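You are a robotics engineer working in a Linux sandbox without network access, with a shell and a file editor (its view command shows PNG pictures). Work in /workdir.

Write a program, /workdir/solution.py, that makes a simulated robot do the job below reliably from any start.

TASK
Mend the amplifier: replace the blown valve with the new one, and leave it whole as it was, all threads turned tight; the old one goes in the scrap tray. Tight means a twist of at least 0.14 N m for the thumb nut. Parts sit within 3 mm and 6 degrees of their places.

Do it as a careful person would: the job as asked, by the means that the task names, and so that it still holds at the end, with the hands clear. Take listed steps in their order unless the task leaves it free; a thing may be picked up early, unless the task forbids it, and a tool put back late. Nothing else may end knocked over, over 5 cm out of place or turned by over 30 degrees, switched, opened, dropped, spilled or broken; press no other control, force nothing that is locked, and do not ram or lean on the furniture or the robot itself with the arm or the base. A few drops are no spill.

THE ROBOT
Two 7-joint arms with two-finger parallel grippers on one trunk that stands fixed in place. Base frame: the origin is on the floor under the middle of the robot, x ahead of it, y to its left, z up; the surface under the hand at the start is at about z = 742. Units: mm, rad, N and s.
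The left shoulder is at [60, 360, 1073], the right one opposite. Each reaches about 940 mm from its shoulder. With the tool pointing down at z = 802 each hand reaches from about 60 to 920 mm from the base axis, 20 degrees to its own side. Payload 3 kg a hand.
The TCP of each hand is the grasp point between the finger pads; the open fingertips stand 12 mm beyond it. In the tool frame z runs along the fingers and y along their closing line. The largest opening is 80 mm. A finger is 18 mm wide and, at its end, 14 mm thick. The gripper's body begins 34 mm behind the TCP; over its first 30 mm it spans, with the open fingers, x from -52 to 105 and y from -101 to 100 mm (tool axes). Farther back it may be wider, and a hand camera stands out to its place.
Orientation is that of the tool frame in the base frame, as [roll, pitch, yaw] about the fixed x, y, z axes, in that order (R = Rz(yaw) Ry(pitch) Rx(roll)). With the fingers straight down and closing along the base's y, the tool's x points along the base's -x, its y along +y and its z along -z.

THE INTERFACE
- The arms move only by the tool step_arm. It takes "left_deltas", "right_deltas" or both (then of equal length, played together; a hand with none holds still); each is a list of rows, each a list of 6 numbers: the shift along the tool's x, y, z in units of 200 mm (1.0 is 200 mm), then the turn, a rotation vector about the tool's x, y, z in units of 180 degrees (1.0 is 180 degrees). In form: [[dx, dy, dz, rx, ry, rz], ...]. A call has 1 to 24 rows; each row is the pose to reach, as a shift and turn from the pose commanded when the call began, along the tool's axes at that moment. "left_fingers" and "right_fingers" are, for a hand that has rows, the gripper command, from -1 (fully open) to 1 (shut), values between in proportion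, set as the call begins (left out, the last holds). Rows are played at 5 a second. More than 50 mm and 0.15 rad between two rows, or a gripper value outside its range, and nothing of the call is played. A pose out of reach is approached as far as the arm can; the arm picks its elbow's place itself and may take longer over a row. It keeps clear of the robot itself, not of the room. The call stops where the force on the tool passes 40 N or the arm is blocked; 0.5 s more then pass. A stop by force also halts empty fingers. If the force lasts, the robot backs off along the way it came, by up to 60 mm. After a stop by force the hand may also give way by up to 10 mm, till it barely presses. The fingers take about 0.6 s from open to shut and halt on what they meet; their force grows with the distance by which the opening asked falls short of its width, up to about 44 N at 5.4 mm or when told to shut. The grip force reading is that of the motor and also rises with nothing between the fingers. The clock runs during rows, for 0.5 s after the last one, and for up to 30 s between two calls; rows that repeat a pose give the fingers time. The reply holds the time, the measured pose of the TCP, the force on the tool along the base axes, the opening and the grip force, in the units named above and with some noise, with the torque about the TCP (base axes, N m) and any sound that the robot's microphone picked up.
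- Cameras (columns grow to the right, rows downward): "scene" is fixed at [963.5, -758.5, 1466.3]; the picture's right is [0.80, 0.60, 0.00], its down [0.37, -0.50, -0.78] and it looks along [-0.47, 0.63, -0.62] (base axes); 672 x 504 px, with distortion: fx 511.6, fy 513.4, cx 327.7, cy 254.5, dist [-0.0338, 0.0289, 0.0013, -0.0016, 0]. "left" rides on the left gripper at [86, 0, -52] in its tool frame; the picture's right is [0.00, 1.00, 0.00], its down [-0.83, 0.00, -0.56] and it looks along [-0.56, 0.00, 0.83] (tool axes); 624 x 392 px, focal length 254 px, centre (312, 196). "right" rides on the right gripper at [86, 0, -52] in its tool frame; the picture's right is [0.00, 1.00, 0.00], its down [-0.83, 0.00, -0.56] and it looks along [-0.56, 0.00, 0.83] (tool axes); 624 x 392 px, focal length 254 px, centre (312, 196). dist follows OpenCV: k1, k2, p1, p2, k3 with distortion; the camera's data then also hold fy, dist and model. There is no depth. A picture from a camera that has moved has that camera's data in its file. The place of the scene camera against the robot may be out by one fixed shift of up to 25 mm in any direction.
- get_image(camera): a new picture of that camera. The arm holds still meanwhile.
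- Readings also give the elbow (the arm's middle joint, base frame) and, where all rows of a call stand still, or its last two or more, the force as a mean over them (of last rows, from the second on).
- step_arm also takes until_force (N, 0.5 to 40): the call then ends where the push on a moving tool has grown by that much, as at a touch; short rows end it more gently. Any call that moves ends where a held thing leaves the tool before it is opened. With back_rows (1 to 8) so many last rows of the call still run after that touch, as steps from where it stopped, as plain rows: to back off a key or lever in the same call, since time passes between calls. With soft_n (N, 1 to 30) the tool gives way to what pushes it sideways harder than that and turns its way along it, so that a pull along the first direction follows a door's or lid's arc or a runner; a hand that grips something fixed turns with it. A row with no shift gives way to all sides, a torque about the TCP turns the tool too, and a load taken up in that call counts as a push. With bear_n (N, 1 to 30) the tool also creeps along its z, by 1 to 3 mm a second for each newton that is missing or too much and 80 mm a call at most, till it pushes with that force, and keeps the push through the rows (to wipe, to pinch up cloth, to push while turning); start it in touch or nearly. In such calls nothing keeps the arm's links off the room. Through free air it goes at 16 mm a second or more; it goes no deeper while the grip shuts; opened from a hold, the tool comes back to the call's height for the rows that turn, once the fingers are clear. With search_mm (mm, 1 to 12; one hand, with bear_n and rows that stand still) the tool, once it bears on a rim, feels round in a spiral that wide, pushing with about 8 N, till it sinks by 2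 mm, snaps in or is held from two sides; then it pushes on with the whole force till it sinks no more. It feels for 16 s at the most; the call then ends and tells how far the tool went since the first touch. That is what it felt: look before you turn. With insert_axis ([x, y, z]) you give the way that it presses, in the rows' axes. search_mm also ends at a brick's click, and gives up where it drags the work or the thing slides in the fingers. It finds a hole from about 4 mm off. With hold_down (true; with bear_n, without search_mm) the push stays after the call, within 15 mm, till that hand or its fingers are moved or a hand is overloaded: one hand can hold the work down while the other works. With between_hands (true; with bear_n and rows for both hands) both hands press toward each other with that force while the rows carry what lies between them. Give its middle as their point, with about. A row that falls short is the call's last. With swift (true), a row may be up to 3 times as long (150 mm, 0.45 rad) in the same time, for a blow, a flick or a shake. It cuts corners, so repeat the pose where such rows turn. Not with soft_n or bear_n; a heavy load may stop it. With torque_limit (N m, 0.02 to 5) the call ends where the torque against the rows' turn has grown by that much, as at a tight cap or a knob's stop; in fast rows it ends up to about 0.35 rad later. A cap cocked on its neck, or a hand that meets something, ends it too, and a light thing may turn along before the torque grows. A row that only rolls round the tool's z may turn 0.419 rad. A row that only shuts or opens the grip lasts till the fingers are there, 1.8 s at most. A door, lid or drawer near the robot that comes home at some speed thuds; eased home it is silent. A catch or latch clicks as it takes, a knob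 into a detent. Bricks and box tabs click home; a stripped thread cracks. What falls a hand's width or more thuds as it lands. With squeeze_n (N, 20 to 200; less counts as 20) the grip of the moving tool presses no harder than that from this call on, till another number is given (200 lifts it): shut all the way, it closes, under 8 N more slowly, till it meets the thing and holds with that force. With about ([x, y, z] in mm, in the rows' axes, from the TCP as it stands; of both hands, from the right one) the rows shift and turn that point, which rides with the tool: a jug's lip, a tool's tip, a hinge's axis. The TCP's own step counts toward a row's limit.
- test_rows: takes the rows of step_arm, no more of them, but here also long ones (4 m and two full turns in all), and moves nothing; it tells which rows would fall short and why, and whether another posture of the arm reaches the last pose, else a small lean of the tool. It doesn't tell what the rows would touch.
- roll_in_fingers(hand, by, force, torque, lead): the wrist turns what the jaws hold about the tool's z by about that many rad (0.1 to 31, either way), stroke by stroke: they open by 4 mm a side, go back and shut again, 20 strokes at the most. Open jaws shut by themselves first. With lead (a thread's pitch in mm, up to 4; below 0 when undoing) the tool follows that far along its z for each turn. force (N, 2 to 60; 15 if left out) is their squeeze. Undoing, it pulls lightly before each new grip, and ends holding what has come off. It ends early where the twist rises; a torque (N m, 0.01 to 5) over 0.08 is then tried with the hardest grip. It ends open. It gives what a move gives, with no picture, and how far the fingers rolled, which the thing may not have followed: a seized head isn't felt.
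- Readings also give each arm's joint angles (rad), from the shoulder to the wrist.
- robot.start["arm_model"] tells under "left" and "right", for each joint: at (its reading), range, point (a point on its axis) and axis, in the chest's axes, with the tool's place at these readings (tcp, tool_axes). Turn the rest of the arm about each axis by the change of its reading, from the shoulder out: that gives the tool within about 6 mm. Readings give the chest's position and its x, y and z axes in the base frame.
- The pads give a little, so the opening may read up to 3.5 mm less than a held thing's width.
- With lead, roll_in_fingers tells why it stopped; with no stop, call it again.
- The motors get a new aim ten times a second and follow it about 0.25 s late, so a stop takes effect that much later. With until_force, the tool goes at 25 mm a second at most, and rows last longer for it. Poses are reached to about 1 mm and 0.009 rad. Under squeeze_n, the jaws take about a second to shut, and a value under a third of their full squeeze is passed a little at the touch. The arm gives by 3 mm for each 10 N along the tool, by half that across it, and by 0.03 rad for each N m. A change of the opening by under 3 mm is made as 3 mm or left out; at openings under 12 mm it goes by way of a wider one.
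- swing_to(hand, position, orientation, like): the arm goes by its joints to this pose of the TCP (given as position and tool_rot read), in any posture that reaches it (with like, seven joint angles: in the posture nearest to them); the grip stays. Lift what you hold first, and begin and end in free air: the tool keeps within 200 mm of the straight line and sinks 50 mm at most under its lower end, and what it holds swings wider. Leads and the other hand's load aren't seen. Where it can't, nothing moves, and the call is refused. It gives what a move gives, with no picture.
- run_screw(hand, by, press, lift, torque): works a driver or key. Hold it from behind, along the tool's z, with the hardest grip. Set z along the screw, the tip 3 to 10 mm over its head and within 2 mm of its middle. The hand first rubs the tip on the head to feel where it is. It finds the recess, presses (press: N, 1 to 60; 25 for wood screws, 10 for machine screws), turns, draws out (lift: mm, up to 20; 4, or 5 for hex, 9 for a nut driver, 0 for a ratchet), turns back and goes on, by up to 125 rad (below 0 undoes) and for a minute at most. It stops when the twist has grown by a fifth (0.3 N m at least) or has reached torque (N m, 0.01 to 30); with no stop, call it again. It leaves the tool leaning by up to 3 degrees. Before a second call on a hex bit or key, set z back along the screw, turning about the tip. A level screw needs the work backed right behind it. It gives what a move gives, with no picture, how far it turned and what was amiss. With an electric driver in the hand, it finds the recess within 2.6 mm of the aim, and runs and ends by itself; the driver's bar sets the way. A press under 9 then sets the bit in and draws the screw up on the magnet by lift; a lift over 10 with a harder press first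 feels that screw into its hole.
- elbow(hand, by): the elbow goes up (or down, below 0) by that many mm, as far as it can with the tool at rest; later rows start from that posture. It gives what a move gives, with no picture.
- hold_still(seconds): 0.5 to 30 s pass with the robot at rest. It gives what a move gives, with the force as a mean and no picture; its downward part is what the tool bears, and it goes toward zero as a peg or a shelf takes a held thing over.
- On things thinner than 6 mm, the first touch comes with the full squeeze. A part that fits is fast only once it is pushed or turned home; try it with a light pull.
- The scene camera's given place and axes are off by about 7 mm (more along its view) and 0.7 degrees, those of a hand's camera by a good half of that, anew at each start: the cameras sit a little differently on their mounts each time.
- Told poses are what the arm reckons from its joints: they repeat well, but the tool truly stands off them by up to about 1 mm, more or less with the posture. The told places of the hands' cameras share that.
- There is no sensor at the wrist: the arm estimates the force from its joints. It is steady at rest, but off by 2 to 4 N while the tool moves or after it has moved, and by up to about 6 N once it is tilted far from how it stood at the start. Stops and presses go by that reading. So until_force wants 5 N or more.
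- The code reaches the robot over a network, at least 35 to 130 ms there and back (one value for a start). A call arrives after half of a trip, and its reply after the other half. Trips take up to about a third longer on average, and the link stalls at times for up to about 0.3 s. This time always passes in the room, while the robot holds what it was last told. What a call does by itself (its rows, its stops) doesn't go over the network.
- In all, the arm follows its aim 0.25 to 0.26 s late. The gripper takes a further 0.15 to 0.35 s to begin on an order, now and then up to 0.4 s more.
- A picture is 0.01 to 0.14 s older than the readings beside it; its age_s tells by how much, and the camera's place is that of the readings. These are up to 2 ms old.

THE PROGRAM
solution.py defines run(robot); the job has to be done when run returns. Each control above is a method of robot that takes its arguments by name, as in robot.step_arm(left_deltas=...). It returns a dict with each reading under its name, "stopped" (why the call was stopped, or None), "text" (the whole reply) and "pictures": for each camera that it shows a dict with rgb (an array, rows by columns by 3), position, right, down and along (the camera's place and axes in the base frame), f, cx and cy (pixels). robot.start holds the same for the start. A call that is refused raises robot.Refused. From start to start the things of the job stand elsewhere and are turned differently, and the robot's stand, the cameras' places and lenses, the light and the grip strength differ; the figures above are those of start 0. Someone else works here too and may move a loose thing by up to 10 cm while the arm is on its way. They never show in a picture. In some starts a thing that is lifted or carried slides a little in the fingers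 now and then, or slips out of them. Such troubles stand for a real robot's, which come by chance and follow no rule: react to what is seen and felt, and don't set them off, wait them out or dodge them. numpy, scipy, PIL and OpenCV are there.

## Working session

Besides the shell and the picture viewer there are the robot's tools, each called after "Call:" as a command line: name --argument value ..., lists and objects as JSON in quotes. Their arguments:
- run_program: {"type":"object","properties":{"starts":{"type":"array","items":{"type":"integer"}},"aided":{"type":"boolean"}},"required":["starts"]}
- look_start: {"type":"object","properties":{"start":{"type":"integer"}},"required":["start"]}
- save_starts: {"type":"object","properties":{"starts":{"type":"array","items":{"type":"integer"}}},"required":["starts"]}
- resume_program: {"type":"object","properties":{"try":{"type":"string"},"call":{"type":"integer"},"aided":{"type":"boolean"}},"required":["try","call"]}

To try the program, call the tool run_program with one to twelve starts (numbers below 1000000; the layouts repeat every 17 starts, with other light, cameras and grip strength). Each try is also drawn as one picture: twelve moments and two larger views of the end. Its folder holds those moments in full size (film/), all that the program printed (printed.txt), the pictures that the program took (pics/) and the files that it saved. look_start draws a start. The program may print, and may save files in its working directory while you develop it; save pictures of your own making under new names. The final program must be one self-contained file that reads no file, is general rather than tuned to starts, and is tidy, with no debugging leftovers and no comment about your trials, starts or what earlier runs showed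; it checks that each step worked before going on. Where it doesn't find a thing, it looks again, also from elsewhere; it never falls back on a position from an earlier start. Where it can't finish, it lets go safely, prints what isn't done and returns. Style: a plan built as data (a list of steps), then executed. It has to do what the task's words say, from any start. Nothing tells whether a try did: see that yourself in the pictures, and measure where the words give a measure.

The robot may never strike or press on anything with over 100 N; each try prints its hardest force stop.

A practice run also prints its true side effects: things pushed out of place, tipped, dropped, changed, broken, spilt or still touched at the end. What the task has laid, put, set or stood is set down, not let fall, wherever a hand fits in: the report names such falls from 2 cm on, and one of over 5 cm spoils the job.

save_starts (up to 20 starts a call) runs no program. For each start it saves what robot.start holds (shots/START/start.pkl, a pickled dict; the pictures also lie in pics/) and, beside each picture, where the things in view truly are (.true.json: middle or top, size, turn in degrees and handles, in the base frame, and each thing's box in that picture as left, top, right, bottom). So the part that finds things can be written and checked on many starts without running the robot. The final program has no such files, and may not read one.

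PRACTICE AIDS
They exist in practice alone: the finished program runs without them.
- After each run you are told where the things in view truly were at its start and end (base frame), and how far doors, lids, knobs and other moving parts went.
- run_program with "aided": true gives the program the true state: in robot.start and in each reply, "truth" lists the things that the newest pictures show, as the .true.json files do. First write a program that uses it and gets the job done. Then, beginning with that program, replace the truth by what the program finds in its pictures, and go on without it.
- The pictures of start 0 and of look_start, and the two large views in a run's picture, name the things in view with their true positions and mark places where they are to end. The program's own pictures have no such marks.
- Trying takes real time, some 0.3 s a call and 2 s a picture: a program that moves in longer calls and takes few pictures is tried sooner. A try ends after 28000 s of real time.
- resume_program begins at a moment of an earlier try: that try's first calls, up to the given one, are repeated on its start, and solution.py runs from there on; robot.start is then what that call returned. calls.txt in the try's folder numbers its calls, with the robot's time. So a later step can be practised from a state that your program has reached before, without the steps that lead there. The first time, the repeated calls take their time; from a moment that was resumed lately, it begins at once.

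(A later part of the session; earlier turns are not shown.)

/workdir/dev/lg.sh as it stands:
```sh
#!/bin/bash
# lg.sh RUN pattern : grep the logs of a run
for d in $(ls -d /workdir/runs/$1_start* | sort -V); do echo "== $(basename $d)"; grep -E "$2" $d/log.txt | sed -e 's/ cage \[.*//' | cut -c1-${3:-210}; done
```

Call:
run_program --starts '[103,104,108,111,115,3,5,106,118,102,110,114]' --aided true

```text
start 103: the program ran to its end; ended at 1141 s after 720 calls; force stops 0; side effects: none; picture: runs/027_start103/film.png
truly, at the start (base frame, mm): valve amplifier middle [756.0, 161.0, 817.0], turned -78.0 degrees; valve cage middle [774.0, 112.0, 856.0], turned -78.0 degrees; new valve middle [523.0, -326.0, 765.0], turned -88.0 degrees; thumb nut middle [761.0, 172.0, 893.0], turned -78.0 degrees; thumb nut middle [786.0, 51.0, 893.0], turned -78.0 degrees; blown valve middle [774.0, 112.0, 842.0], turned -78.0 degrees; scrap tray top [410.0, -283.0, 754.0], turned 31.0 degrees; leaflet middle [799.0, -280.0, 873.0], turned -90.0 degrees; plywood job board middle [437.0, -282.0, 754.0], turned -95.0 degrees; scrap tray middle [410.0, -283.0, 762.0], turned 31.0 degrees; finger guard middle [566.0, 329.0, 755.0], turned -90.0 degrees; tailpiece middle [457.0, 255.0, 747.0], turned -90.0 degrees; guard rest middle [567.0, 330.0, 747.0], turned -90.0 degrees; polish bottle middle [370.0, 20.0, 792.0], turned -90.0 degrees; orange duster middle [520.0, 82.0, 762.0], its own corners [[569.0, 114.0, 741.0], [595.0, 42.0, 743.0], [475.0, 112.0, 771.0], [455.0, 155.0, 741.0]], 20% lying open; pickup ring middle [447.0, 321.0, 744.0], turned -90.0 degrees
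truly, at the end (base frame, mm): valve amplifier middle [756.0, 161.0, 817.0], turned -78.0 degrees; valve cage middle [774.0, 112.0, 856.0], turned -78.0 degrees; new valve middle [774.0, 111.0, 842.0], turned -79.0 degrees; thumb nut middle [760.0, 172.0, 893.0], turned -14.0 degrees; thumb nut middle [786.0, 50.0, 893.0], turned -21.0 degrees; blown valve middle [413.0, -287.0, 769.0], turned -49.0 degrees; scrap tray top [410.0, -283.0, 754.0], turned 31.0 degrees; pickup ring middle [447.0, 321.0, 744.0], turned -90.0 degrees; scrap tray middle [410.0, -283.0, 762.0], turned 31.0 degrees; plywood job board middle [437.0, -282.0, 754.0], turned -95.0 degrees; maple caddy middle [435.0, -658.0, 753.0], turned -90.0 degrees; bridge middle [335.0, 260.0, 746.0], turned -90.0 degrees; finger guard middle [566.0, 329.0, 755.0], turned -90.0 degrees; tailpiece middle [457.0, 255.0, 747.0], turned -90.0 degrees; guard rest middle [567.0, 330.0, 747.0], turned -90.0 degrees
The amplifier is mended.

start 104: the program ran to its end; ended at 1166 s after 747 calls; force stops 0; side effects: none; picture: runs/027_start104/film.png
truly, at the start (base frame, mm): valve amplifier middle [754.0, 34.0, 817.0], turned -125.0 degrees; valve cage middle [730.0, -13.0, 856.0], turned -125.0 degrees; new valve middle [419.0, -395.0, 765.0], turned -30.0 degrees; thumb nut middle [765.0, 38.0, 893.0], turned -125.0 degrees; thumb nut middle [695.0, -64.0, 893.0], turned -125.0 degrees; blown valve middle [730.0, -13.0, 842.0], turned -125.0 degrees; scrap tray top [575.0, -537.0, 752.0], turned -9.0 degrees; plywood job board middle [455.0, -475.0, 754.0], turned -91.0 degrees; scrap tray middle [576.0, -537.0, 760.0], turned -9.0 degrees; leaflet middle [799.0, -480.0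, 873.0], turned -90.0 degrees; finger guard middle [566.0, 129.0, 755.0], turned -90.0 degrees; guard rest middle [567.0, 130.0, 747.0], turned -90.0 degrees; polish bottle middle [370.0, -180.0, 792.0], turned -90.0 degrees; pickup ring middle [447.0, 121.0, 744.0], turned -90.0 degrees; pickup ring middle [447.0, 197.0, 744.0], turned -90.0 degrees; tailpiece middle [457.0, 55.0, 747.0], turned -90.0 degrees
truly, at the end (base frame, mm): valve amplifier middle [753.0, 32.0, 817.0], turned -124.0 degrees; valve cage middle [731.0, -15.0, 856.0], turned -124.0 degrees; new valve middle [729.0, -14.0, 842.0], turned -123.0 degrees; thumb nut middle [765.0, 37.0, 893.0], turned -87.0 degrees; thumb nut middle [695.0, -66.0, 893.0], turned -106.0 degrees; blown valve middle [587.0, -516.0, 766.0], turned 76.0 degrees; scrap tray top [575.0, -537.0, 752.0], turned -9.0 degrees; plywood job board middle [455.0, -475.0, 754.0], turned -91.0 degrees; scrap tray middle [576.0, -537.0, 760.0], turned -9.0 degrees; polish bottle middle [370.0, -180.0, 792.0], turned -90.0 degrees; fret oil bottle middle [301.0, -180.0, 783.0], turned -90.0 degrees
The amplifier is mended.

start 108: the program ran to its end; ended at 420 s after 292 calls; force stops 0; side effects: none; picture: runs/027_start108/film.png
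truly, at the start (base frame, mm): valve amplifier middle [760.0, 212.0, 817.0], turned -82.0 degrees; valve cage middle [774.0, 162.0, 856.0], turned -82.0 degrees; new valve middle [582.0, -348.0, 762.0], turned 77.0 degrees; thumb nut middle [765.0, 223.0, 893.0], turned -82.0 degrees; thumb nut middle [782.0, 100.0, 893.0], turned -82.0 degrees; blown valve middle [774.0, 162.0, 842.0], turned -82.0 degrees; scrap tray top [524.0, -177.0, 754.0], turned -21.0 degrees; tailpiece middle [507.0, 205.0, 747.0], turned -90.0 degrees; covered pickup middle [385.0, 271.0, 753.0], turned -90.0 degrees; pickup ring middle [497.0, 271.0, 744.0], turned -90.0 degrees; bridge middle [385.0, 210.0, 746.0], turned -90.0 degrees; pickup ring middle [497.0, 347.0, 744.0], turned -90.0 degrees; finger guard middle [616.0, 279.0, 755.0], turned -90.0 degrees; pick tin middle [428.0, 45.0, 770.0], turned -90.0 degrees; scrap tray middle [524.0, -177.0, 762.0], turned -21.0 degrees; leaflet middle [849.0, -330.0, 873.0], turned -90.0 degrees
truly, at the end (base frame, mm): valve amplifier middle [760.0, 212.0, 817.0], turned -82.0 degrees; valve cage middle [774.0, 162.0, 856.0], turned -82.0 degrees; new valve middle [582.0, -348.0, 762.0], turned 77.0 degrees; thumb nut middle [765.0, 223.0, 893.0], turned -82.0 degrees; thumb nut middle [801.0, 56.0, 750.0], turned -119.0 degrees; blown valve middle [774.0, 162.0, 842.0], turned -82.0 degrees; scrap tray top [524.0, -177.0, 754.0], turned -21.0 degrees; plywood job board middle [461.0, -317.0, 754.0], turned -90.0 degrees; pickup ring middle [497.0, 347.0, 744.0], turned -90.0 degrees; covered pickup middle [385.0, 271.0, 753.0], turned -90.0 degrees; pickup ring middle [497.0, 271.0, 744.0], turned -90.0 degrees; bridge middle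 [385.0, 210.0, 746.0], turned -90.0 degrees; maple caddy middle [485.0, -708.0, 753.0], turned -90.0 degrees
Trouble while I tried to put the far thumb nut aside: the thumb nut slipped out of the left hand.
Trouble while I tried to put the far thumb nut aside: the hand has no room beside the thumb nut.
Trouble while I tried to put the far thumb nut aside: the hand has no room beside the thumb nut.
Trouble while I tried to put the far thumb nut aside: the hand has no room beside the thumb nut.
Trouble while I tried to put the far thumb nut aside: the hand has no room beside the thumb nut.
Trouble while I tried to put the far thumb nut aside: the hand has no room beside the thumb nut.
Stopped. Not done: put the far thumb nut aside; unscrew the near thumb nut; put the near thumb nut aside; put the cage a

start 111: the program ran to its end; ended at 1316 s after 809 calls; force stops 0; side effects: none; picture: runs/027_start111/film.png
truly, at the start (base frame, mm): valve amplifier middle [777.0, -51.0, 817.0], turned -79.0 degrees; valve cage middle [794.0, -101.0, 856.0], turned -79.0 degrees; new valve middle [473.0, -523.0, 765.0], turned 81.0 degrees; thumb nut middle [782.0, -40.0, 893.0], turned -79.0 degrees; thumb nut middle [805.0, -162.0, 893.0], turned -79.0 degrees; blown valve middle [794.0, -101.0, 842.0], turned -79.0 degrees; scrap tray top [460.0, -653.0, 754.0], turned -162.0 degrees; polish bottle middle [420.0, -230.0, 792.0], turned -90.0 degrees; fret oil bottle middle [351.0, -230.0, 783.0], turned -90.0 degrees; finger guard middle [616.0, 79.0, 755.0], turned -90.0 degrees; plywood job board middle [559.0, -535.0, 754.0], turned -84.0 degrees; guard rest middle [617.0, 80.0, 747.0], turned -90.0 degrees; pick tin middle [428.0, -155.0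, 770.0], turned -90.0 degrees; orange duster middle [570.0, -168.0, 762.0], its own corners [[619.0, -136.0, 741.0], [645.0, -208.0, 743.0], [525.0, -138.0, 771.0], [505.0, -95.0, 741.0]], 20% lying open; pickup ring middle [497.0, 147.0, 744.0], turned -90.0 degrees; wax jar middle [351.0, -155.0, 765.0], turned -90.0 degrees
truly, at the end (base frame, mm): valve amplifier middle [775.0, -53.0, 817.0], turned -80.0 degrees; valve cage middle [792.0, -103.0, 856.0], turned -80.0 degrees; new valve middle [791.0, -103.0, 842.0], turned -80.0 degrees; thumb nut middle [781.0, -41.0, 893.0], turned -28.0 degrees; thumb nut middle [803.0, -163.0, 893.0], turned -26.0 degrees; blown valve middle [443.0, -645.0, 767.0], turned -67.0 degrees; scrap tray top [460.0, -653.0, 754.0], turned -162.0 degrees; scrap tray middle [460.0, -653.0, 761.0], turned -162.0 degrees; polish bottle middle [420.0, -230.0, 792.0], turned -90.0 degrees; plywood job board middle [559.0, -535.0, 754.0], turned -84.0 degrees; fret oil bottle middle [351.0, -230.0, 783.0], turned -90.0 degrees
The amplifier is mended.

start 115: the program ran to its end; ended at 1260 s after 794 calls; force stops 0; side effects: none; picture: runs/027_start115/film.png
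truly, at the start (base frame, mm): valve amplifier middle [770.0, -71.0, 817.0], turned -130.0 degrees; valve cage middle [742.0, -115.0, 856.0], turned -130.0 degrees; new valve middle [558.0, -619.0, 765.0], turned 179.0 degrees; thumb nut middle [782.0, -68.0, 893.0], turned -130.0 degrees; thumb nut middle [702.0, -163.0, 893.0], turned -130.0 degrees; blown valve middle [742.0, -115.0, 842.0], turned -130.0 degrees; scrap tray top [407.0, -638.0, 754.0], turned -33.0 degrees; polish bottle middle [370.0, -280.0, 792.0], turned -90.0 degrees; fret oil bottle middle [301.0, -280.0, 783.0], turned -90.0 degrees; pick tin middle [378.0, -205.0, 770.0], turned -90.0 degrees; orange duster middle [520.0, -218.0, 762.0], its own corners [[569.0, -186.0, 741.0], [595.0, -258.0, 743.0], [475.0, -188.0, 771.0], [455.0, -145.0, 741.0]], 20% lying open; wax jar middle [301.0, -205.0, 765.0], turned -90.0 degrees
truly, at the end (base frame, mm): valve amplifier middle [769.0, -72.0, 817.0], turned -131.0 degrees; valve cage middle [742.0, -116.0, 856.0], turned -131.0 degrees; new valve middle [741.0, -116.0, 842.0], turned -133.0 degrees; thumb nut middle [781.0, -69.0, 893.0], turned -133.0 degrees; thumb nut middle [700.0, -163.0, 893.0], turned -87.0 degrees; blown valve middle [408.0, -634.0, 769.0], turned -117.0 degrees; scrap tray top [407.0, -638.0, 754.0], turned -33.0 degrees; polish bottle middle [370.0, -280.0, 792.0], turned -90.0 degrees; scrap tray middle [407.0, -638.0, 762.0], turned -33.0 degrees; fret oil bottle middle [301.0, -280.0, 783.0], turned -90.0 degrees; plywood job board middle [497.0, -583.0, 754.0], turned -86.0 degrees; pick tin middle [378.0, -205.0, 770.0], turned -90.0 degrees; wax jar middle [301.0, -205.0, 765.0], turned -90.0 degrees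; orange duster middle [520.0, -218.0, 762.0], its own corners [[569.0, -186.0, 741.0], [595.0, -258.0, 743.0], [475.0, -188.0, 771.0], [455.0, -145.0, 741.0]], 20% lying open
The amplifier is mended.

start 3: the program ran to its end; ended at 1296 s after 818 calls; force stops 0; side effects: none; picture: runs/027_start3/film.png
truly, at the start (base frame, mm): valve amplifier middle [793.0, 145.0, 817.0], turned -116.0 degrees; valve cage middle [777.0, 95.0, 856.0], turned -116.0 degrees; new valve middle [416.0, -618.0, 762.0], turned -40.0 degrees; thumb nut middle [804.0, 151.0, 893.0], turned -116.0 degrees; thumb nut middle [751.0, 39.0, 893.0], turned -116.0 degrees; blown valve middle [777.0, 95.0, 842.0], turned -116.0 degrees; scrap tray top [461.0, -254.0, 754.0], turned -2.0 degrees; scrap tray middle [461.0, -254.0, 762.0], turned -2.0 degrees; leaflet middle [799.0, -380.0, 873.0], turned -90.0 degrees; plywood job board middle [422.0, -378.0, 754.0], turned -90.0 degrees; finger guard middle [566.0, 228.0, 755.0], turned -90.0 degrees; guard rest middle [567.0, 230.0, 747.0], turned -90.0 degrees; polish bottle middle [370.0, -80.0, 792.0], turned -90.0 degrees; pickup ring middle [447.0, 221.0, 744.0], turned -90.0 degrees; pickup ring middle [447.0, 297.0, 744.0], turned -90.0 degrees; tailpiece middle [457.0, 155.0, 747.0], turned -90.0 degrees
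truly, at the end (base frame, mm): valve amplifier middle [794.0, 144.0, 817.0], turned -115.0 degrees; valve cage middle [779.0, 93.0, 856.0], turned -115.0 degrees; new valve middle [780.0, 93.0, 842.0], turned -114.0 degrees; thumb nut middle [805.0, 150.0, 893.0], turned -80.0 degrees; thumb nut middle [752.0, 37.0, 893.0], turned -81.0 degrees; blown valve middle [460.0, -254.0, 769.0], turned -85.0 degrees; scrap tray top [461.0, -254.0, 754.0], turned -2.0 degrees; plywood job board middle [422.0, -378.0, 754.0], turned -90.0 degrees; pickup ring middle [447.0, 297.0, 744.0], turned -90.0 degrees; scrap tray middle [461.0, -254.0, 762.0], turned -2.0 degrees; covered pickup middle [335.0, 221.0, 753.0], turned -90.0 degrees; pickup ring middle [447.0, 221.0, 744.0], turned -90.0 degrees
The amplifier is mended.

start 5: the program ran to its end; ended at 1258 s after 793 calls; force stops 0; side effects: none; picture: runs/027_start5/film.png
truly, at the start (base frame, mm): valve amplifier middle [747.0, 50.0, 817.0], turned -111.0 degrees; valve cage middle [735.0, -1.0, 856.0], turned -111.0 degrees; new valve middle [627.0, -413.0, 758.0], turned -179.0 degrees; thumb nut middle [758.0, 57.0, 893.0], turned -111.0 degrees; thumb nut middle [712.0, -58.0, 893.0], turned -111.0 degrees; blown valve middle [735.0, -1.0, 842.0], turned -111.0 degrees; scrap tray top [376.0, -387.0, 754.0], turned 40.0 degrees; plywood job board middle [455.0, -382.0, 754.0], turned -99.0 degrees; scrap tray middle [376.0, -387.0, 762.0], turned 40.0 degrees; tailpiece middle [457.0, 155.0, 747.0], turned -90.0 degrees; polish bottle middle [370.0, -80.0, 792.0], turned -90.0 degrees; finger guard middle [566.0, 229.0, 755.0], turned -90.0 degrees; leaflet middle [799.0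, -380.0, 873.0], turned -90.0 degrees; pickup ring middle [447.0, 221.0, 744.0], turned -90.0 degrees; guard rest middle [567.0, 230.0, 747.0], turned -90.0 degrees; orange duster middle [520.0, -18.0, 762.0], its own corners [[569.0, 14.0, 741.0], [595.0, -58.0, 743.0], [475.0, 12.0, 771.0], [455.0, 55.0, 741.0]], 20% lying open
truly, at the end (base frame, mm): valve amplifier middle [745.0, 50.0, 817.0], turned -112.0 degrees; valve cage middle [733.0, -2.0, 856.0], turned -112.0 degrees; new valve middle [732.0, -1.0, 842.0], turned -114.0 degrees; thumb nut middle [756.0, 57.0, 893.0], turned -95.0 degrees; thumb nut middle [709.0, -58.0, 893.0], turned -106.0 degrees; blown valve middle [374.0, -382.0, 769.0], turned 123.0 degrees; scrap tray top [376.0, -387.0, 754.0], turned 40.0 degrees; scrap tray middle [376.0, -387.0, 762.0], turned 40.0 degrees; plywood job board middle [455.0, -382.0, 754.0], turned -99.0 degrees; pickup ring middle [447.0, 297.0, 744.0], turned -90.0 degrees; covered pickup middle [335.0, 221.0, 753.0], turned -90.0 degrees; pickup ring middle [447.0, 221.0, 744.0], turned -90.0 degrees
The amplifier is mended.

start 106: the program ran to its end; ended at 1326 s after 765 calls; force stops 0; side effects: none; picture: runs/027_start106/film.png
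truly, at the start (base frame, mm): valve amplifier middle [785.0, 164.0, 817.0], turned -80.0 degrees; valve cage middle [801.0, 114.0, 856.0], turned -80.0 degrees; new valve middle [432.0, -194.0, 765.0], turned 53.0 degrees; thumb nut middle [790.0, 175.0, 893.0], turned -80.0 degrees; thumb nut middle [812.0, 53.0, 893.0], turned -80.0 degrees; blown valve middle [801.0, 114.0, 842.0], turned -80.0 degrees; scrap tray top [498.0, -317.0, 754.0], turned -147.0 degrees; polish bottle middle [370.0, 20.0, 792.0], turned -90.0 degrees; scrap tray middle [498.0, -317.0, 762.0], turned -147.0 degrees; plywood job board middle [406.0, -289.0, 754.0], turned -86.0 degrees; orange duster middle [520.0, 82.0, 762.0], its own corners [[569.0, 114.0, 741.0], [595.0, 42.0, 743.0], [475.0, 112.0, 771.0], [455.0, 155.0, 741.0]], 20% lying open; finger guard middle [566.0, 329.0, 755.0], turned -90.0 degrees; fret oil bottle middle [301.0, 20.0, 783.0], turned -90.0 degrees; guard rest middle [567.0, 330.0, 747.0], turned -90.0 degrees; pick tin middle [378.0, 95.0, 770.0], turned -90.0 degrees; leaflet middle [799.0, -280.0, 873.0], turned -90.0 degrees
truly, at the end (base frame, mm): valve amplifier middle [784.0, 163.0, 817.0], turned -80.0 degrees; valve cage middle [799.0, 113.0, 856.0], turned -80.0 degrees; new valve middle [800.0, 113.0, 842.0], turned -80.0 degrees; thumb nut middle [789.0, 174.0, 893.0], turned -50.0 degrees; thumb nut middle [810.0, 52.0, 893.0], turned -79.0 degrees; blown valve middle [503.0, -321.0, 769.0], turned -50.0 degrees; scrap tray top [499.0, -317.0, 754.0], turned -147.0 degrees; pickup ring middle [447.0, 397.0, 744.0], turned -90.0 degrees; covered pickup middle [335.0, 321.0, 753.0], turned -90.0 degrees; pickup ring middle [447.0,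 321.0, 744.0], turned -90.0 degrees; scrap tray middle [499.0, -317.0, 762.0], turned -147.0 degrees; plywood job board middle [406.0, -289.0, 754.0], turned -86.0 degrees; maple caddy middle [435.0, -658.0, 753.0], turned -90.0 degrees; bridge middle [335.0, 260.0, 746.0], turned -90.0 degrees; finger guard middle [566.0, 329.0, 755.0], turned -90.0 degrees; tailpiece middle [457.0, 255.0, 747.0], turned -90.0 degrees
The amplifier is mended.

start 118: the program ran to its end; ended at 1477 s after 870 calls; force stops 0; side effects: none; picture: runs/027_start118/film.png
truly, at the start (base frame, mm): valve amplifier middle [815.0, 308.0, 817.0], turned -44.0 degrees; valve cage middle [858.0, 277.0, 856.0], turned -44.0 degrees; new valve middle [438.0, -83.0, 765.0], turned -119.0 degrees; thumb nut middle [813.0, 320.0, 893.0], turned -44.0 degrees; thumb nut middle [902.0, 234.0, 893.0], turned -44.0 degrees; blown valve middle [858.0, 277.0, 842.0], turned -44.0 degrees; scrap tray top [412.0, -253.0, 754.0], turned 82.0 degrees; covered pickup middle [385.0, 371.0, 753.0], turned -90.0 degrees; tailpiece middle [507.0, 305.0, 747.0], turned -90.0 degrees; pickup ring middle [497.0, 371.0, 744.0], turned -90.0 degrees; bridge middle [385.0, 310.0, 746.0], turned -90.0 degrees; pickup ring middle [497.0, 447.0, 744.0], turned -90.0 degrees; finger guard middle [616.0, 378.0, 755.0], turned -90.0 degrees; pick tin middle [428.0, 145.0, 770.0], turned -90.0 degrees; guard rest middle [617.0, 380.0, 747.0], turned -90.0 degrees; leaflet middle [849.0, -230.0, 873.0], turned -90.0 degrees
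truly, at the end (base frame, mm): valve amplifier middle [815.0, 308.0, 817.0], turned -44.0 degrees; valve cage middle [857.0, 278.0, 856.0], turned -44.0 degrees; new valve middle [858.0, 277.0, 842.0], turned -43.0 degrees; thumb nut middle [813.0, 320.0, 893.0], turned -40.0 degrees; thumb nut middle [902.0, 234.0, 893.0], turned 66.0 degrees; blown valve middle [407.0, -253.0, 769.0], turned 166.0 degrees; scrap tray top [412.0, -253.0, 754.0], turned 82.0 degrees; covered pickup middle [385.0, 371.0, 753.0], turned -90.0 degrees; pickup ring middle [497.0, 447.0, 744.0], turned -90.0 degrees; pickup ring middle [497.0, 371.0, 744.0], turned -90.0 degrees; bridge middle [385.0, 310.0, 746.0], turned -90.0 degrees; maple caddy middle [485.0, -608.0, 753.0], turned -90.0 degrees; scrap tray middle [412.0, -253.0, 762.0], turned 82.0 degrees; tailpiece middle [507.0, 305.0, 747.0], turned -90.0 degrees; finger guard middle [616.0, 378.0, 755.0], turned -90.0 degrees; plywood job board middle [486.0, -235.0, 754.0], turned -84.0 degrees
The amplifier is mended.

start 102: the program ran to its end; ended at 1335 s after 789 calls; force stops 0; side effects: none; picture: runs/027_start102/film.png
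truly, at the start (base frame, mm): valve amplifier middle [765.0, 165.0, 817.0], turned -59.0 degrees; valve cage middle [798.0, 124.0, 856.0], turned -59.0 degrees; new valve middle [465.0, -335.0, 765.0], turned -154.0 degrees; thumb nut middle [766.0, 177.0, 893.0], turned -59.0 degrees; thumb nut middle [830.0, 71.0, 893.0], turned -59.0 degrees; blown valve middle [798.0, 124.0, 842.0], turned -59.0 degrees; scrap tray top [523.0, -465.0, 754.0], turned 107.0 degrees; leaflet middle [799.0, -380.0, 873.0], turned -90.0 degrees; finger guard middle [566.0, 229.0, 755.0], turned -90.0 degrees; guard rest middle [567.0, 230.0, 747.0], turned -90.0 degrees
truly, at the end (base frame, mm): valve amplifier middle [765.0, 165.0, 817.0], turned -59.0 degrees; valve cage middle [798.0, 123.0, 856.0], turned -59.0 degrees; new valve middle [798.0, 124.0, 842.0], turned -57.0 degrees; thumb nut middle [766.0, 177.0, 893.0], turned -18.0 degrees; thumb nut middle [830.0, 71.0, 893.0], turned -9.0 degrees; blown valve middle [527.0, -464.0, 769.0], turned 22.0 degrees; scrap tray top [523.0, -465.0, 754.0], turned 107.0 degrees; scrap tray middle [523.0, -465.0, 762.0], turned 107.0 degrees; plywood job board middle [469.0, -378.0, 754.0], turned -94.0 degrees; pickup ring middle [447.0, 297.0, 744.0], turned -90.0 degrees; covered pickup middle [335.0, 221.0, 753.0], turned -90.0 degrees; pickup ring middle [447.0, 221.0, 744.0], turned -90.0 degrees
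The amplifier is mended.

start 110: the program ran to its end; ended at 1369 s after 800 calls; force stops 0; side effects: none; picture: runs/027_start110/film.png
truly, at the start (base frame, mm): valve amplifier middle [779.0, 173.0, 817.0], turned -63.0 degrees; valve cage middle [809.0, 130.0, 856.0], turned -63.0 degrees; new valve middle [489.0, -305.0, 765.0], turned -145.0 degrees; thumb nut middle [781.0, 185.0, 893.0], turned -63.0 degrees; thumb nut middle [838.0, 75.0, 893.0], turned -63.0 degrees; blown valve middle [809.0, 130.0, 842.0], turned -63.0 degrees; scrap tray top [574.0, -144.0, 751.0], turned -95.0 degrees; leaflet middle [799.0, -280.0, 873.0], turned -90.0 degrees; scrap tray middle [575.0, -144.0, 759.0], turned -95.0 degrees; finger guard middle [566.0, 329.0, 755.0], turned -90.0 degrees; pickup ring middle [447.0, 321.0, 744.0], turned -90.0 degrees; tailpiece middle [457.0, 255.0, 747.0], turned -90.0 degrees; guard rest middle [567.0, 330.0, 747.0], turned -90.0 degrees; pickup ring middle [447.0, 397.0, 744.0], turned -90.0 degrees; covered pickup middle [335.0, 321.0, 753.0], turned -90.0 degrees; bridge middle [335.0, 260.0, 746.0], turned -90.0 degrees
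truly, at the end (base frame, mm): valve amplifier middle [778.0, 172.0, 817.0], turned -63.0 degrees; valve cage middle [807.0, 129.0, 856.0], turned -63.0 degrees; new valve middle [810.0, 130.0, 843.0], turned -61.0 degrees; thumb nut middle [780.0, 184.0, 893.0], turned 20.0 degrees; thumb nut middle [836.0, 73.0, 893.0], turned -45.0 degrees; blown valve middle [600.0, -149.0, 764.0], turned -6.0 degrees; scrap tray top [574.0, -144.0, 751.0], turned -95.0 degrees; pickup ring middle [447.0, 397.0, 744.0], turned -90.0 degrees; covered pickup middle [335.0, 321.0, 753.0], turned -90.0 degrees; pickup ring middle [447.0, 321.0, 744.0], turned -90.0 degrees; plywood job board middle [434.0, -283.0, 754.0], turned -93.0 degrees; maple caddy middle [435.0, -658.0, 753.0], turned -90.0 degrees; bridge middle [335.0, 260.0, 746.0], turned -90.0 degrees; finger guard middle [566.0, 329.0, 755.0], turned -90.0 degrees; tailpiece middle [457.0, 255.0, 747.0], turned -90.0 degrees; guard rest middle [567.0, 330.0, 747.0], turned -90.0 degrees
The amplifier is mended.

start 114: the program ran to its end; ended at 1262 s after 799 calls; force stops 0; side effects: none; picture: runs/027_start114/film.png
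truly, at the start (base frame, mm): valve amplifier middle [716.0, -4.0, 817.0], turned -87.0 degrees; valve cage middle [725.0, -55.0, 856.0], turned -87.0 degrees; new valve middle [362.0, -706.0, 765.0], turned -126.0 degrees; thumb nut middle [722.0, 7.0, 893.0], turned -87.0 degrees; thumb nut middle [728.0, -117.0, 893.0], turned -87.0 degrees; blown valve middle [725.0, -55.0, 842.0], turned -87.0 degrees; scrap tray top [571.0, -536.0, 753.0], turned 14.0 degrees; polish bottle middle [370.0, -180.0, 792.0], turned -90.0 degrees; finger guard middle [566.0, 128.0, 755.0], turned -90.0 degrees; guard rest middle [567.0, 130.0, 747.0], turned -90.0 degrees
truly, at the end (base frame, mm): valve amplifier middle [716.0, -4.0, 817.0], turned -87.0 degrees; valve cage middle [726.0, -56.0, 856.0], turned -87.0 degrees; new valve middle [725.0, -56.0, 842.0], turned -87.0 degrees; thumb nut middle [722.0, 6.0, 893.0], turned -41.0 degrees; thumb nut middle [728.0, -117.0, 893.0], turned -27.0 degrees; blown valve middle [583.0, -559.0, 767.0], turned 106.0 degrees; scrap tray top [571.0, -536.0, 753.0], turned 14.0 degrees; plywood job board middle [451.0, -489.0, 754.0], turned -88.0 degrees; scrap tray middle [572.0, -536.0, 761.0], turned 14.0 degrees; polish bottle middle [370.0, -180.0, 792.0], turned -90.0 degrees; fret oil bottle middle [301.0, -180.0, 783.0], turned -90.0 degrees
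The amplifier is mended.
```

```bash
cd /workdir; dev/lg.sh 027 'sweep|tight \[|fit_amp' 200 | sed -e 's/top \[[^]]*\]//' | tr -s ' '
```

```text
== 027_start3
 [29 p9] fit_amp: <[778. 94.5 0. ] -115.8> rms 0.16 n [10, 12, 12] truth [([777.0, 95.0, 856.0], -116.0, 0)]
 [669 p45] sweep: True at 100 T [-21. 12. 2.] ff 41.5 [([752.0, 37.0, 893.0], -51.0, 0)]
 [675 p46] sweep: True at 1 T [-16. 8. -13.] ff 40.7 [([752.0, 37.0, 893.0], -79.0, 0)]
 [681 p47] sweep: True at 0 T [-2. 15. -7.] ff 40.8 [([752.0, 37.0, 893.0], -81.0, 0)]
 tight [([752.0, 37.0, 893.0], -81.0, 0)]
 [798 p54] sweep: True at 96 T [-16. 4. 1.] ff 41.0 [([805.0, 150.0, 893.0], -40.0, 0)]
 [804 p55] sweep: True at 0 T [-23. -1. 0.] ff 40.6 [([805.0, 150.0, 893.0], -79.0, 0)]
 [810 p56] sweep: True at -0 T [-15. -6. 15.] ff 40.7 [([805.0, 150.0, 893.0], -80.0, 0)]
 tight [([805.0, 150.0, 893.0], -80.0, 0)]
== 027_start5
 [29 p9] fit_amp: <[734. -1.7 0. ] -111.8> rms 0.17 n [10, 12, 12] truth [([735.0, -1.0, 856.0], -111.0, 0)]
 [638 p42] sweep: True at 118 T [ 3. -24. -3.] ff 42.1 [([755.0, 57.0, 893.0], -68.0, 0)]
 [644 p43] sweep: True at 1 T [-22. -44. -13.] ff 43.4 [([755.0, 57.0, 893.0], -94.0, 0)]
 [650 p44] sweep: True at 2 T [-11. -36. -6.] ff 43.1 [([755.0, 57.0, 893.0], -95.0, 0)]
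 tight [([755.0, 57.0, 893.0], -96.0, 0)]
 [774 p51] sweep: True at 119 T [ -2. -22. -4.] ff 42.8 [([709.0, -58.0, 893.0], -78.0, 0)]
 [780 p52] sweep: True at 1 T [-14. -34. 2.] ff 43.2 [([709.0, -58.0, 893.0], -104.0, 0)]
 [786 p53] sweep: True at 3 T [ 7. -46. -2.] ff 43.1 [([709.0, -58.0, 893.0], -105.0, 0)]
 tight [([709.0, -58.0, 893.0], -106.0, 0)]
== 027_start102
 [29 p9] fit_amp: <[797.3 124.9 0. ] -58.7> rms 0.10 n [10, 12, 12] truth [([798.0, 124.0, 856.0], -59.0, 0)]
 [609 p40] sweep: True at 129 T [22. -5. 4.] ff 35.5 [([765.0, 177.0, 893.0], 3.0, 0)]
 [615 p41] sweep: True at 2 T [ 13. -23. -14.] ff 36.3 [([765.0, 177.0, 893.0], -14.0, 0)]
 [621 p42] sweep: True at 6 T [ 24. -5. -13.] ff 35.7 [([765.0, 177.0, 893.0], -18.0, 0)]
 tight [([765.0, 177.0, 893.0], -19.0, 0)]
 [768 p49] sweep: True at 26 T [34. 8. 11.] ff 36.1 [([830.0, 71.0, 893.0], 5.0, 0)]
 [774 p50] sweep: True at 2 T [40. 6. -2.] ff 37.1 [([830.0, 71.0, 893.0], -8.0, 0)]
 [780 p51] sweep: True at 2 T [32. 3. 3.] ff 36.1 [([830.0, 71.0, 893.0], -8.0, 0)]
 tight [([830.0, 71.0, 893.0], -9.0, 0)]
== 027_start103
 [29 p9] fit_amp: <[774. 112. 0.] -78.2> rms 0.23 n [10, 12, 12] truth [([774.0, 112.0, 856.0], -78.0, 0)]
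 [569 p40] sweep: True at 117 T [ -7. 15. -19.] ff 44.0 [([760.0, 172.0, 893.0], 15.0, 0)]
 [575 p41] sweep: True at 1 T [-33. -9. -40.] ff 44.3 [([760.0, 172.0, 893.0], -12.0, 0)]
 [581 p42] sweep: True at 2 T [-25. -5. -19.] ff 44.3 [([760.0, 172.0, 893.0], -14.0, 0)]
 tight [([760.0, 172.0, 893.0], -14.0, 0)]
 [699 p49] sweep: True at 8 T [-30. 30. -13.] ff 44.1 [([786.0, 50.0, 894.0], 115.0, 0)]
 [705 p50] sweep: True at 1 T [-17. -1. -26.] ff 43.7 [([786.0, 50.0, 893.0], -20.0, 0)]
 [711 p51] sweep: True at 1 T [-32. 2. -14.] ff 44.4 [([786.0, 50.0, 893.0], -21.0, 0)]
 tight [([786.0, 50.0, 893.0], -21.0, 0)]
== 027_start104
 [29 p9] fit_amp: <[729.3 -12. 0. ] -124.5> rms 0.17 n [10, 12, 12] truth [([730.0, -13.0, 856.0], -125.0, 0)]
 [596 p40] sweep: True at 92 T [12. 19. 20.] ff 41.8 [([696.0, -66.0, 894.0], -53.0, 0)]
 [602 p41] sweep: True at 2 T [-12. 0. -19.] ff 42.6 [([696.0, -66.0, 893.0], -104.0, 0)]
 [608 p42] sweep: True at 3 T [-22. 24. 6.] ff 41.9 [([695.0, -66.0, 893.0], -105.0, 0)]
 tight [([695.0, -66.0, 893.0], -106.0, 0)]
 [726 p49] sweep: True at 67 T [-11. 18. 12.] ff 41.8 [([765.0, 37.0, 894.0], -19.0, 0)]
 [732 p50] sweep: True at 0 T [-36. -5. 18.] ff 42.1 [([765.0, 37.0, 893.0], -86.0, 0)]
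 [738 p51] sweep: True at 1 T [ 5. 60. 14.] ff 41.5 [([765.0, 37.0, 893.0], -86.0, 0)]
 tight [([765.0, 37.0, 893.0], -87.0, 0)]
== 027_start106
 [29 p9] fit_amp: <[800.5 113.6 0. ] -79.4> rms 0.24 n [10, 12, 12] truth [([801.0, 114.0, 856.0], -80.0, 0)]
 [601 p43] sweep: True at 4 T [-1. 7. 2.] ff 35.8 [([789.0, 175.0, 894.0], 18.0, 0)]
 [607 p44] sweep: True at 1 T [-22. 30. 7.] ff 35.8 [([789.0, 175.0, 893.0], -48.0, 0)]
 [613 p45] sweep: True at 2 T [-10. -4. 7.] ff 36.2 [([789.0, 175.0, 893.0], -49.0, 0)]
 tight [([789.0, 175.0, 893.0], -50.0, 0)]
 [744 p52] sweep: True at 15 T [-13. 9. 4.] ff 36.1 [([810.0, 52.0, 894.0], 45.0, 0)]
 [750 p53] sweep: True at 7 T [ 3. 17. 6.] ff 36.4 [([810.0, 52.0, 893.0], -54.0, 0)]
 [756 p54] sweep: True at 9 T [-5. -2. 33.] ff 36.3 [([810.0, 52.0, 893.0], -79.0, 0)]
 tight [([810.0, 52.0, 893.0], -79.0, 0)]
== 027_start108
 [29 p9] fit_amp: <[774.3 162.4 0. ] -82.2> rms 0.13 n [10, 12, 12] truth [([774.0, 162.0, 856.0], -82.0, 0)]
== 027_start110
 [29 p9] fit_amp: <[808.8 130.2 0. ] -62.2> rms 0.17 n [10, 12, 12] truth [([809.0, 130.0, 856.0], -63.0, 0)]
 [621 p40] sweep: True at 127 T [9. 3. 5.] ff 32.2 [([780.0, 185.0, 893.0], 42.0, 0)]
 [627 p41] sweep: True at 2 T [-18. 3. 1.] ff 32.2 [([780.0, 185.0, 893.0], 23.0, 0)]
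 [633 p42] sweep: True at 4 T [ 8. -10. 20.] ff 32.2 [([780.0, 185.0, 893.0], 21.0, 0)]
 tight [([780.0, 185.0, 893.0], 20.0, 0)]
 [779 p49] sweep: True at 60 T [16. -3. 6.] ff 31.7 [([836.0, 73.0, 893.0], -30.0, 0)]
 [785 p50] sweep: True at 1 T [ 21. 16. -15.] ff 31.7 [([836.0, 73.0, 893.0], -43.0, 0)]
 [791 p51] sweep: True at 2 T [22. 10. 3.] ff 31.9 [([836.0, 73.0, 893.0], -44.0, 0)]
 tight [([836.0, 73.0, 893.0], -45.0, 0)]
== 027_start111
 [30 p9] fit_amp: <[ 793.7 -101.4 0. ] -79.3> rms 0.17 n [10, 12, 12] truth [([794.0, -101.0, 856.0], -79.0, 0)]
 [662 p43] sweep: True at 115 T [ 13. -11. 3.] ff 36.1 [([803.0, -163.0, 893.0], 9.0, 0)]
 [668 p44] sweep: True at 2 T [ 6. 21. -24.] ff 36.2 [([803.0, -163.0, 893.0], -21.0, 0)]
 [674 p45] sweep: True at 7 T [ 4. -29. -11.] ff 35.7 [([803.0, -163.0, 893.0], -25.0, 0)]
 tight [([803.0, -163.0, 893.0], -26.0, 0)]
 [789 p52] sweep: True at 101 T [16. 1. -2.] ff 36.1 [([781.0, -41.0, 893.0], -3.0, 0)]
 [795 p53] sweep: True at 1 T [ 7. 4. -16.] ff 36.3 [([781.0, -41.0, 893.0], -27.0, 0)]
 [801 p54] sweep: True at 1 T [ 14. 13. -19.] ff 36.2 [([781.0, -41.0, 893.0], -28.0, 0)]
 tight [([781.0, -41.0, 893.0], -28.0, 0)]
== 027_start114
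 [29 p9] fit_amp: <[724.8 -54.5 0. ] -87.0> rms 0.12 n [10, 12, 12] truth [([725.0, -55.0, 856.0], -87.0, 0)]
 [651 p42] sweep: True at 74 T [ 2. -27. 13.] ff 42.4 [([729.0, -117.0, 893.0], -12.0, 0)]
 [657 p43] sweep: True at 3 T [ 9. -61. -1.] ff 41.7 [([729.0, -117.0, 893.0], -19.0, 0)]
 [663 p44] sweep: True at 13 T [ 12. -52. -10.] ff 42.0 [([729.0, -117.0, 893.0], -26.0, 0)]
 tight [([729.0, -117.0, 893.0], -27.0, 0)]
 [780 p51] sweep: True at 119 T [-12. -13. 23.] ff 41.8 [([722.0, 6.0, 893.0], -16.0, 0)]
 [786 p52] sweep: True at 1 T [ -7. -34. 20.] ff 41.9 [([722.0, 6.0, 893.0], -40.0, 0)]
 [792 p53] sweep: True at 1 T [-16. 12. 2.] ff 42.2 [([722.0, 6.0, 893.0], -41.0, 0)]
 tight [([722.0, 6.0, 893.0], -41.0, 0)]
== 027_start115
 [30 p9] fit_amp: <[ 741.6 -115.3 0. ] -130.5> rms 0.10 n [10, 12, 12] truth [([742.0, -115.0, 856.0], -130.0, 0)]
 [648 p42] sweep: True at 17 T [-26. 25. -8.] ff 36.4 [([700.0, -163.0, 894.0], -5.0, 0)]
 [654 p43] sweep: True at 0 T [36. 14. 8.] ff 36.1 [([700.0, -163.0, 893.0], -86.0, 0)]
 [660 p44] sweep: True at 1 T [ -5. 10. -19.] ff 35.7 [([700.0, -163.0, 893.0], -87.0, 0)]
 tight [([700.0, -163.0, 893.0], -87.0, 0)]
 [774 p51] sweep: True at 107 T [ 18. 29. -35.] ff 36.4 [([781.0, -69.0, 893.0], -118.0, 0)]
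 [780 p52] sweep: True at 14 T [ -5. 22. -10.] ff 35.9 [([781.0, -69.0, 893.0], -133.0, 0)]
 [786 p53] sweep: True at 14 T [ -9. 23. -29.] ff 35.8 [([781.0, -69.0, 893.0], -133.0, 0)]
 tight [([781.0, -69.0, 893.0], -133.0, 0)]
== 027_start118
 [29 p9] fit_amp: <[857. 277.9 0. ] -43.7> rms 0.10 n [10, 12, 11] truth [([858.0, 277.0, 856.0], -44.0, 0)]
 [671 p43] sweep: True at 4 T [ 7. 6. -10.] ff 41.6 [([813.0, 320.0, 894.0], 95.0, 0)]
 [677 p44] sweep: True at 2 T [8. 9. 0.] ff 42.3 [([813.0, 320.0, 893.0], -38.0, 0)]
 [683 p45] sweep: True at 2 T [ 0. -8. -38.] ff 42.3 [([813.0, 320.0, 893.0], -39.0, 0)]
 tight [([813.0, 320.0, 893.0], -39.0, 0)]
 [849 p52] sweep: True at 78 T [-6. -1. 6.] ff 42.0 [([902.0, 234.0, 893.0], 69.0, 0)]
 [855 p53] sweep: True at 0 T [ 10. 4. -10.] ff 42.2 [([902.0, 234.0, 893.0], 68.0, 0)]
 [861 p54] sweep: True at 3 T [13. -9. 14.] ff 42.0 [([902.0, 234.0, 893.0], 67.0, 0)]
 tight [([902.0, 234.0, 893.0], 66.0, 0)]
```

```bash
cd /workdir; grep -n "truth\|yaw\|turn" runs/021_start19/log.txt | tail -5 | cut -c1-200; sed -n '/^def exp/,$p' runs/021_start19/solution.py | head -60;  tail -60 runs/021_start19/solution.py | cut -c1-200; cat runs/021_start19/printed.txt runs/021_start8/printed.txt | cut -c1-200
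```

```text
5:    [12 p4] fit_valve: (<[ 678.4 -513.4  763. ] 272.0>, 0.41) truth [([419.0, -395.0, 765.0], -30.0, 92)] old [([730.0, -13.0, 842.0], -125.0, 0)]
6:    [12 p4] fit_valve: (<[ 678.5 -519.2  763. ] 92.0>, 0.41) truth [([419.0, -395.0, 765.0], -30.0, 92)] old [([730.0, -13.0, 842.0], -125.0, 0)]
8:    [27 p8] fit_amp: <[731.4 -12.7   0. ] -124.8> rms 0.32 n [10, 12, 12] truth [([730.0, -13.0, 856.0], -125.0, 0)]
9:    [32 p9] follow: <[731.4 -12.5   0. ] -124.8> truth [([754.0, 33.0, 817.0], -125.0, 0)] cage [([730.0, -13.0, 856.0], -125.0, 0)] nuts [([765.0, 38.0, 893.0], -125.0, 0), ([695.0, -64.0, 893.0], 
10:    [36 p10] follow: <[731.4 -12.7   0. ] -124.8> truth [([754.0, 33.0, 817.0], -125.0, 0)] cage [([730.0, -13.0, 856.0], -125.0, 0)] nuts [([765.0, 38.0, 893.0], -125.0, 0), ([695.0, -64.0, 893.0]
watch(Landmarks, 'follow', lambda r, *a: f'{fmt(r)} truth {TT("valve amplifier")} cage {TT("valve cage")} nuts {TT("thumb nut")} new {TT("new valve")}')
watch(Job, 'parking', lambda r, *a: fmt(r))
watch(Arm, 'lower', lambda r, a, *x: f'{r:.1f} {st(a)}')
watch(Arm, 'feel', lambda r, a, w, *x: f'touched {st(a)}' if r else '')
watch(Arm, 'grip', lambda r, a, w, f: f'{r} {st(a)}' if w != NUT_WIDTH or not r else '')
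watch(Thread, 'is_free', lambda r, t: f'{r} {t.top} {st(t.arm)}' if r else '')
watch(Thread, 'release', lambda r, t: f'{r:.2f} {t.top} ff {t.arm.reading("finger_force")}' if t.top[2] < 900.3 else '')
watch(Camera, 'height_over', lambda r, *a: f'{r:.1f} truth {TT("valve cage")}')
watch(Bench, 'hinders', lambda r, *a: str(r))
watch(G, 'fit_nut', lambda r, v, p: f'{fmt(r)} truth {TT("thumb nut", p)}')
watch(G, 'fit_cage', lambda r, v, p: f'{fmt(r)} truth {TT("valve cage")}')
watch(G, 'fit_tray', lambda r, v, p: f'{fmt(r)} truth {TT("scrap tray")}' if r[1] > .5 else '')
watch(G, 'fit_valve', lambda r, v, p: f'{fmt(r)} truth {TT("new valve")} old {TT("blown valve")}' if r[1] > .4 else '')
watch(Stripe, '__init__', lambda r, s, *a: f'{fmt(s)} truth {TT("new valve")}')
watch(Job, 'stripe_in', lambda r, *a: fmt(r) if r else '')

def state(job):
    d = dict(job.__dict__)
    for h in ('left', 'right'): d[h] = {k: v for k, v in d[h].__dict__.items() if k not in ('robot', 'reply')}
    for k, v in list(d.items()):
        if isinstance(v, Arm): d[k] = ('ARM', v.name)
    return d
_run = run
def run(robot):
    global SPY
    SPY = Spy(robot); pickle.dump({k: v for k, v in robot.start.items() if k != 'pictures'}, open('start.pkl', 'wb'))
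    for i, (name, step, *args) in enumerate(PLAN):
        def wrapped(job, *a, step=step, name=name, i=i):
            print(f'{i} {name} (call {SPY.calls}, pic {SPY.pics}, t {SPY.clock})')
            try: return step(job, *a)
            except Exception as e:
                print('   !!', type(e).__name__, e, '|', ' < '.join(f'{f.name}:{f.lineno}' for f in traceback.extract_tb(e.__traceback__)[::-1][:6]))
                for arm in (job.left, job.right): print('     ', st(arm), arm.reading('joint angles'))
                for c in ('scene', 'left', 'right'): SPY.get_image(camera=c)
                print('      truth', {n: [(t['centre'], t['yaw'], t['tilt']) for t in SPY.truth.get(n, [])] for n in ('thumb nut', 'valve cage', 'new valve', 'blown valve', 'scrap tray')})
                raise
        PLAN[i] = (name, wrapped, *args)
    _run(SPY)

def run(robot):
    global SPY
    SPY = Spy(robot)
    job = Job(SPY); job.survey(); job.measure_amp(); arm = job.arm
    def yaw(tag):
        SPY.get_image(camera=arm.name); t = TT('thumb nut', job.amp(job.posts[NEAR] + Z * 900)); _print(tag, t[0][1], end=' | ')
    def strokes(th, way, n, tag):
        arm.move(*th.pose(-way * th.half), 10.0)
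        for _ in range(n):
            th.grip(HARDEST); ff = arm.reading('finger_force'); th.stroke(way); tw = th.release(); yaw(f'{tag} tw {tw:.2f} ff {ff}'); th.sweep(-way)
        _print()
    th = job.reach_nut(NEAR, 1); yaw('orig')
    for lean, half in ((24, 35), (16, 45), (8, 60)):
        th.lean, th.half = 0.0, math.radians(40); strokes(th, 1, 1, 'undo')
        arm.move(*th.pose(0.0), 10.0)
        if lean == 24:
            o = SPY.roll_in_fingers(hand=arm.name, by=2.0, torque=0.14, force=25, lead=1.0); _print([l[:150] for l in o['text'].split('\n') if 'roll' in l or 'twist' in l])
            arm.reply = o; arm.point, arm.axes = arm.measured(); yaw('builtin'); arm.open(34)
        th.lean, th.half = math.radians(lean), math.radians(half); strokes(th, -1, 4, f'lean{lean}')
        th.lean, th.half = 0.0, math.radians(40); strokes(th, -1, 2, 'vert')
    arm.rise(1000)
orig -125.0 | undo tw 0.02 ff 41.1 -45.0 | 
['fingers rolled: 1.414', 'stopped: the twist at the wrist rose to the torque asked for']
builtin -137.0 | lean24 tw -0.15 ff 41.2 174.0 | lean24 tw 0.39 ff 40.9 158.0 | lean24 tw 0.18 ff 41.2 153.0 | lean24 tw 0.30 ff 41.2 148.0 | 
vert tw 0.40 ff 40.4 148.0 | vert tw 0.30 ff 40.9 148.0 | 
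undo tw -0.27 ff 41.6 148.0 | 
lean16 tw 0.20 ff 40.8 148.0 | lean16 tw 0.17 ff 41.0 148.0 | lean16 tw 0.24 ff 40.9 148.0 | lean16 tw 0.31 ff 41.2 148.0 | 
vert tw 0.40 ff 41.2 148.0 | vert tw 0.32 ff 40.4 148.0 | 
undo tw -0.28 ff 40.6 149.0 | 
lean8 tw -0.06 ff 40.7 148.0 | lean8 tw 0.07 ff 41.2 148.0 | lean8 tw 0.01 ff 41.2 148.0 | lean8 tw 0.00 ff 40.9 148.0 | 
vert tw 0.45 ff 40.5 148.0 | vert tw 0.32 ff 40.6 148.0 | 
orig -63.0 | undo tw -0.02 ff 38.4 18.0 | 
['fingers rolled: 1.414', 'stopped: the twist at the wrist rose to the torque asked for']
builtin -74.0 | lean24 tw 0.14 ff 38.6 -98.0 | lean24 tw 0.05 ff 39.1 -98.0 | lean24 tw 0.01 ff 38.7 -98.0 | lean24 tw 0.15 ff 38.3 -99.0 | 
vert tw -0.12 ff 39.0 -99.0 | vert tw -0.15 ff 38.5 -99.0 | 
undo tw -0.03 ff 39.4 -47.0 | 
lean16 tw 0.16 ff 39.4 -96.0 | lean16 tw 0.14 ff 38.9 -97.0 | lean16 tw -0.19 ff 39.6 -97.0 | lean16 tw -0.03 ff 38.6 -98.0 | 
vert tw -0.01 ff 38.5 -98.0 | vert tw 0.01 ff 38.6 -98.0 | 
undo tw -0.01 ff 38.8 -47.0 | 
lean8 tw 0.21 ff 39.3 -96.0 | lean8 tw 0.26 ff 38.1 -97.0 | lean8 tw 0.28 ff 39.0 -98.0 | lean8 tw 0.25 ff 38.6 -99.0 | 
vert tw 0.07 ff 39.1 -99.0 | vert tw -0.05 ff 39.2 -99.0 | 
```

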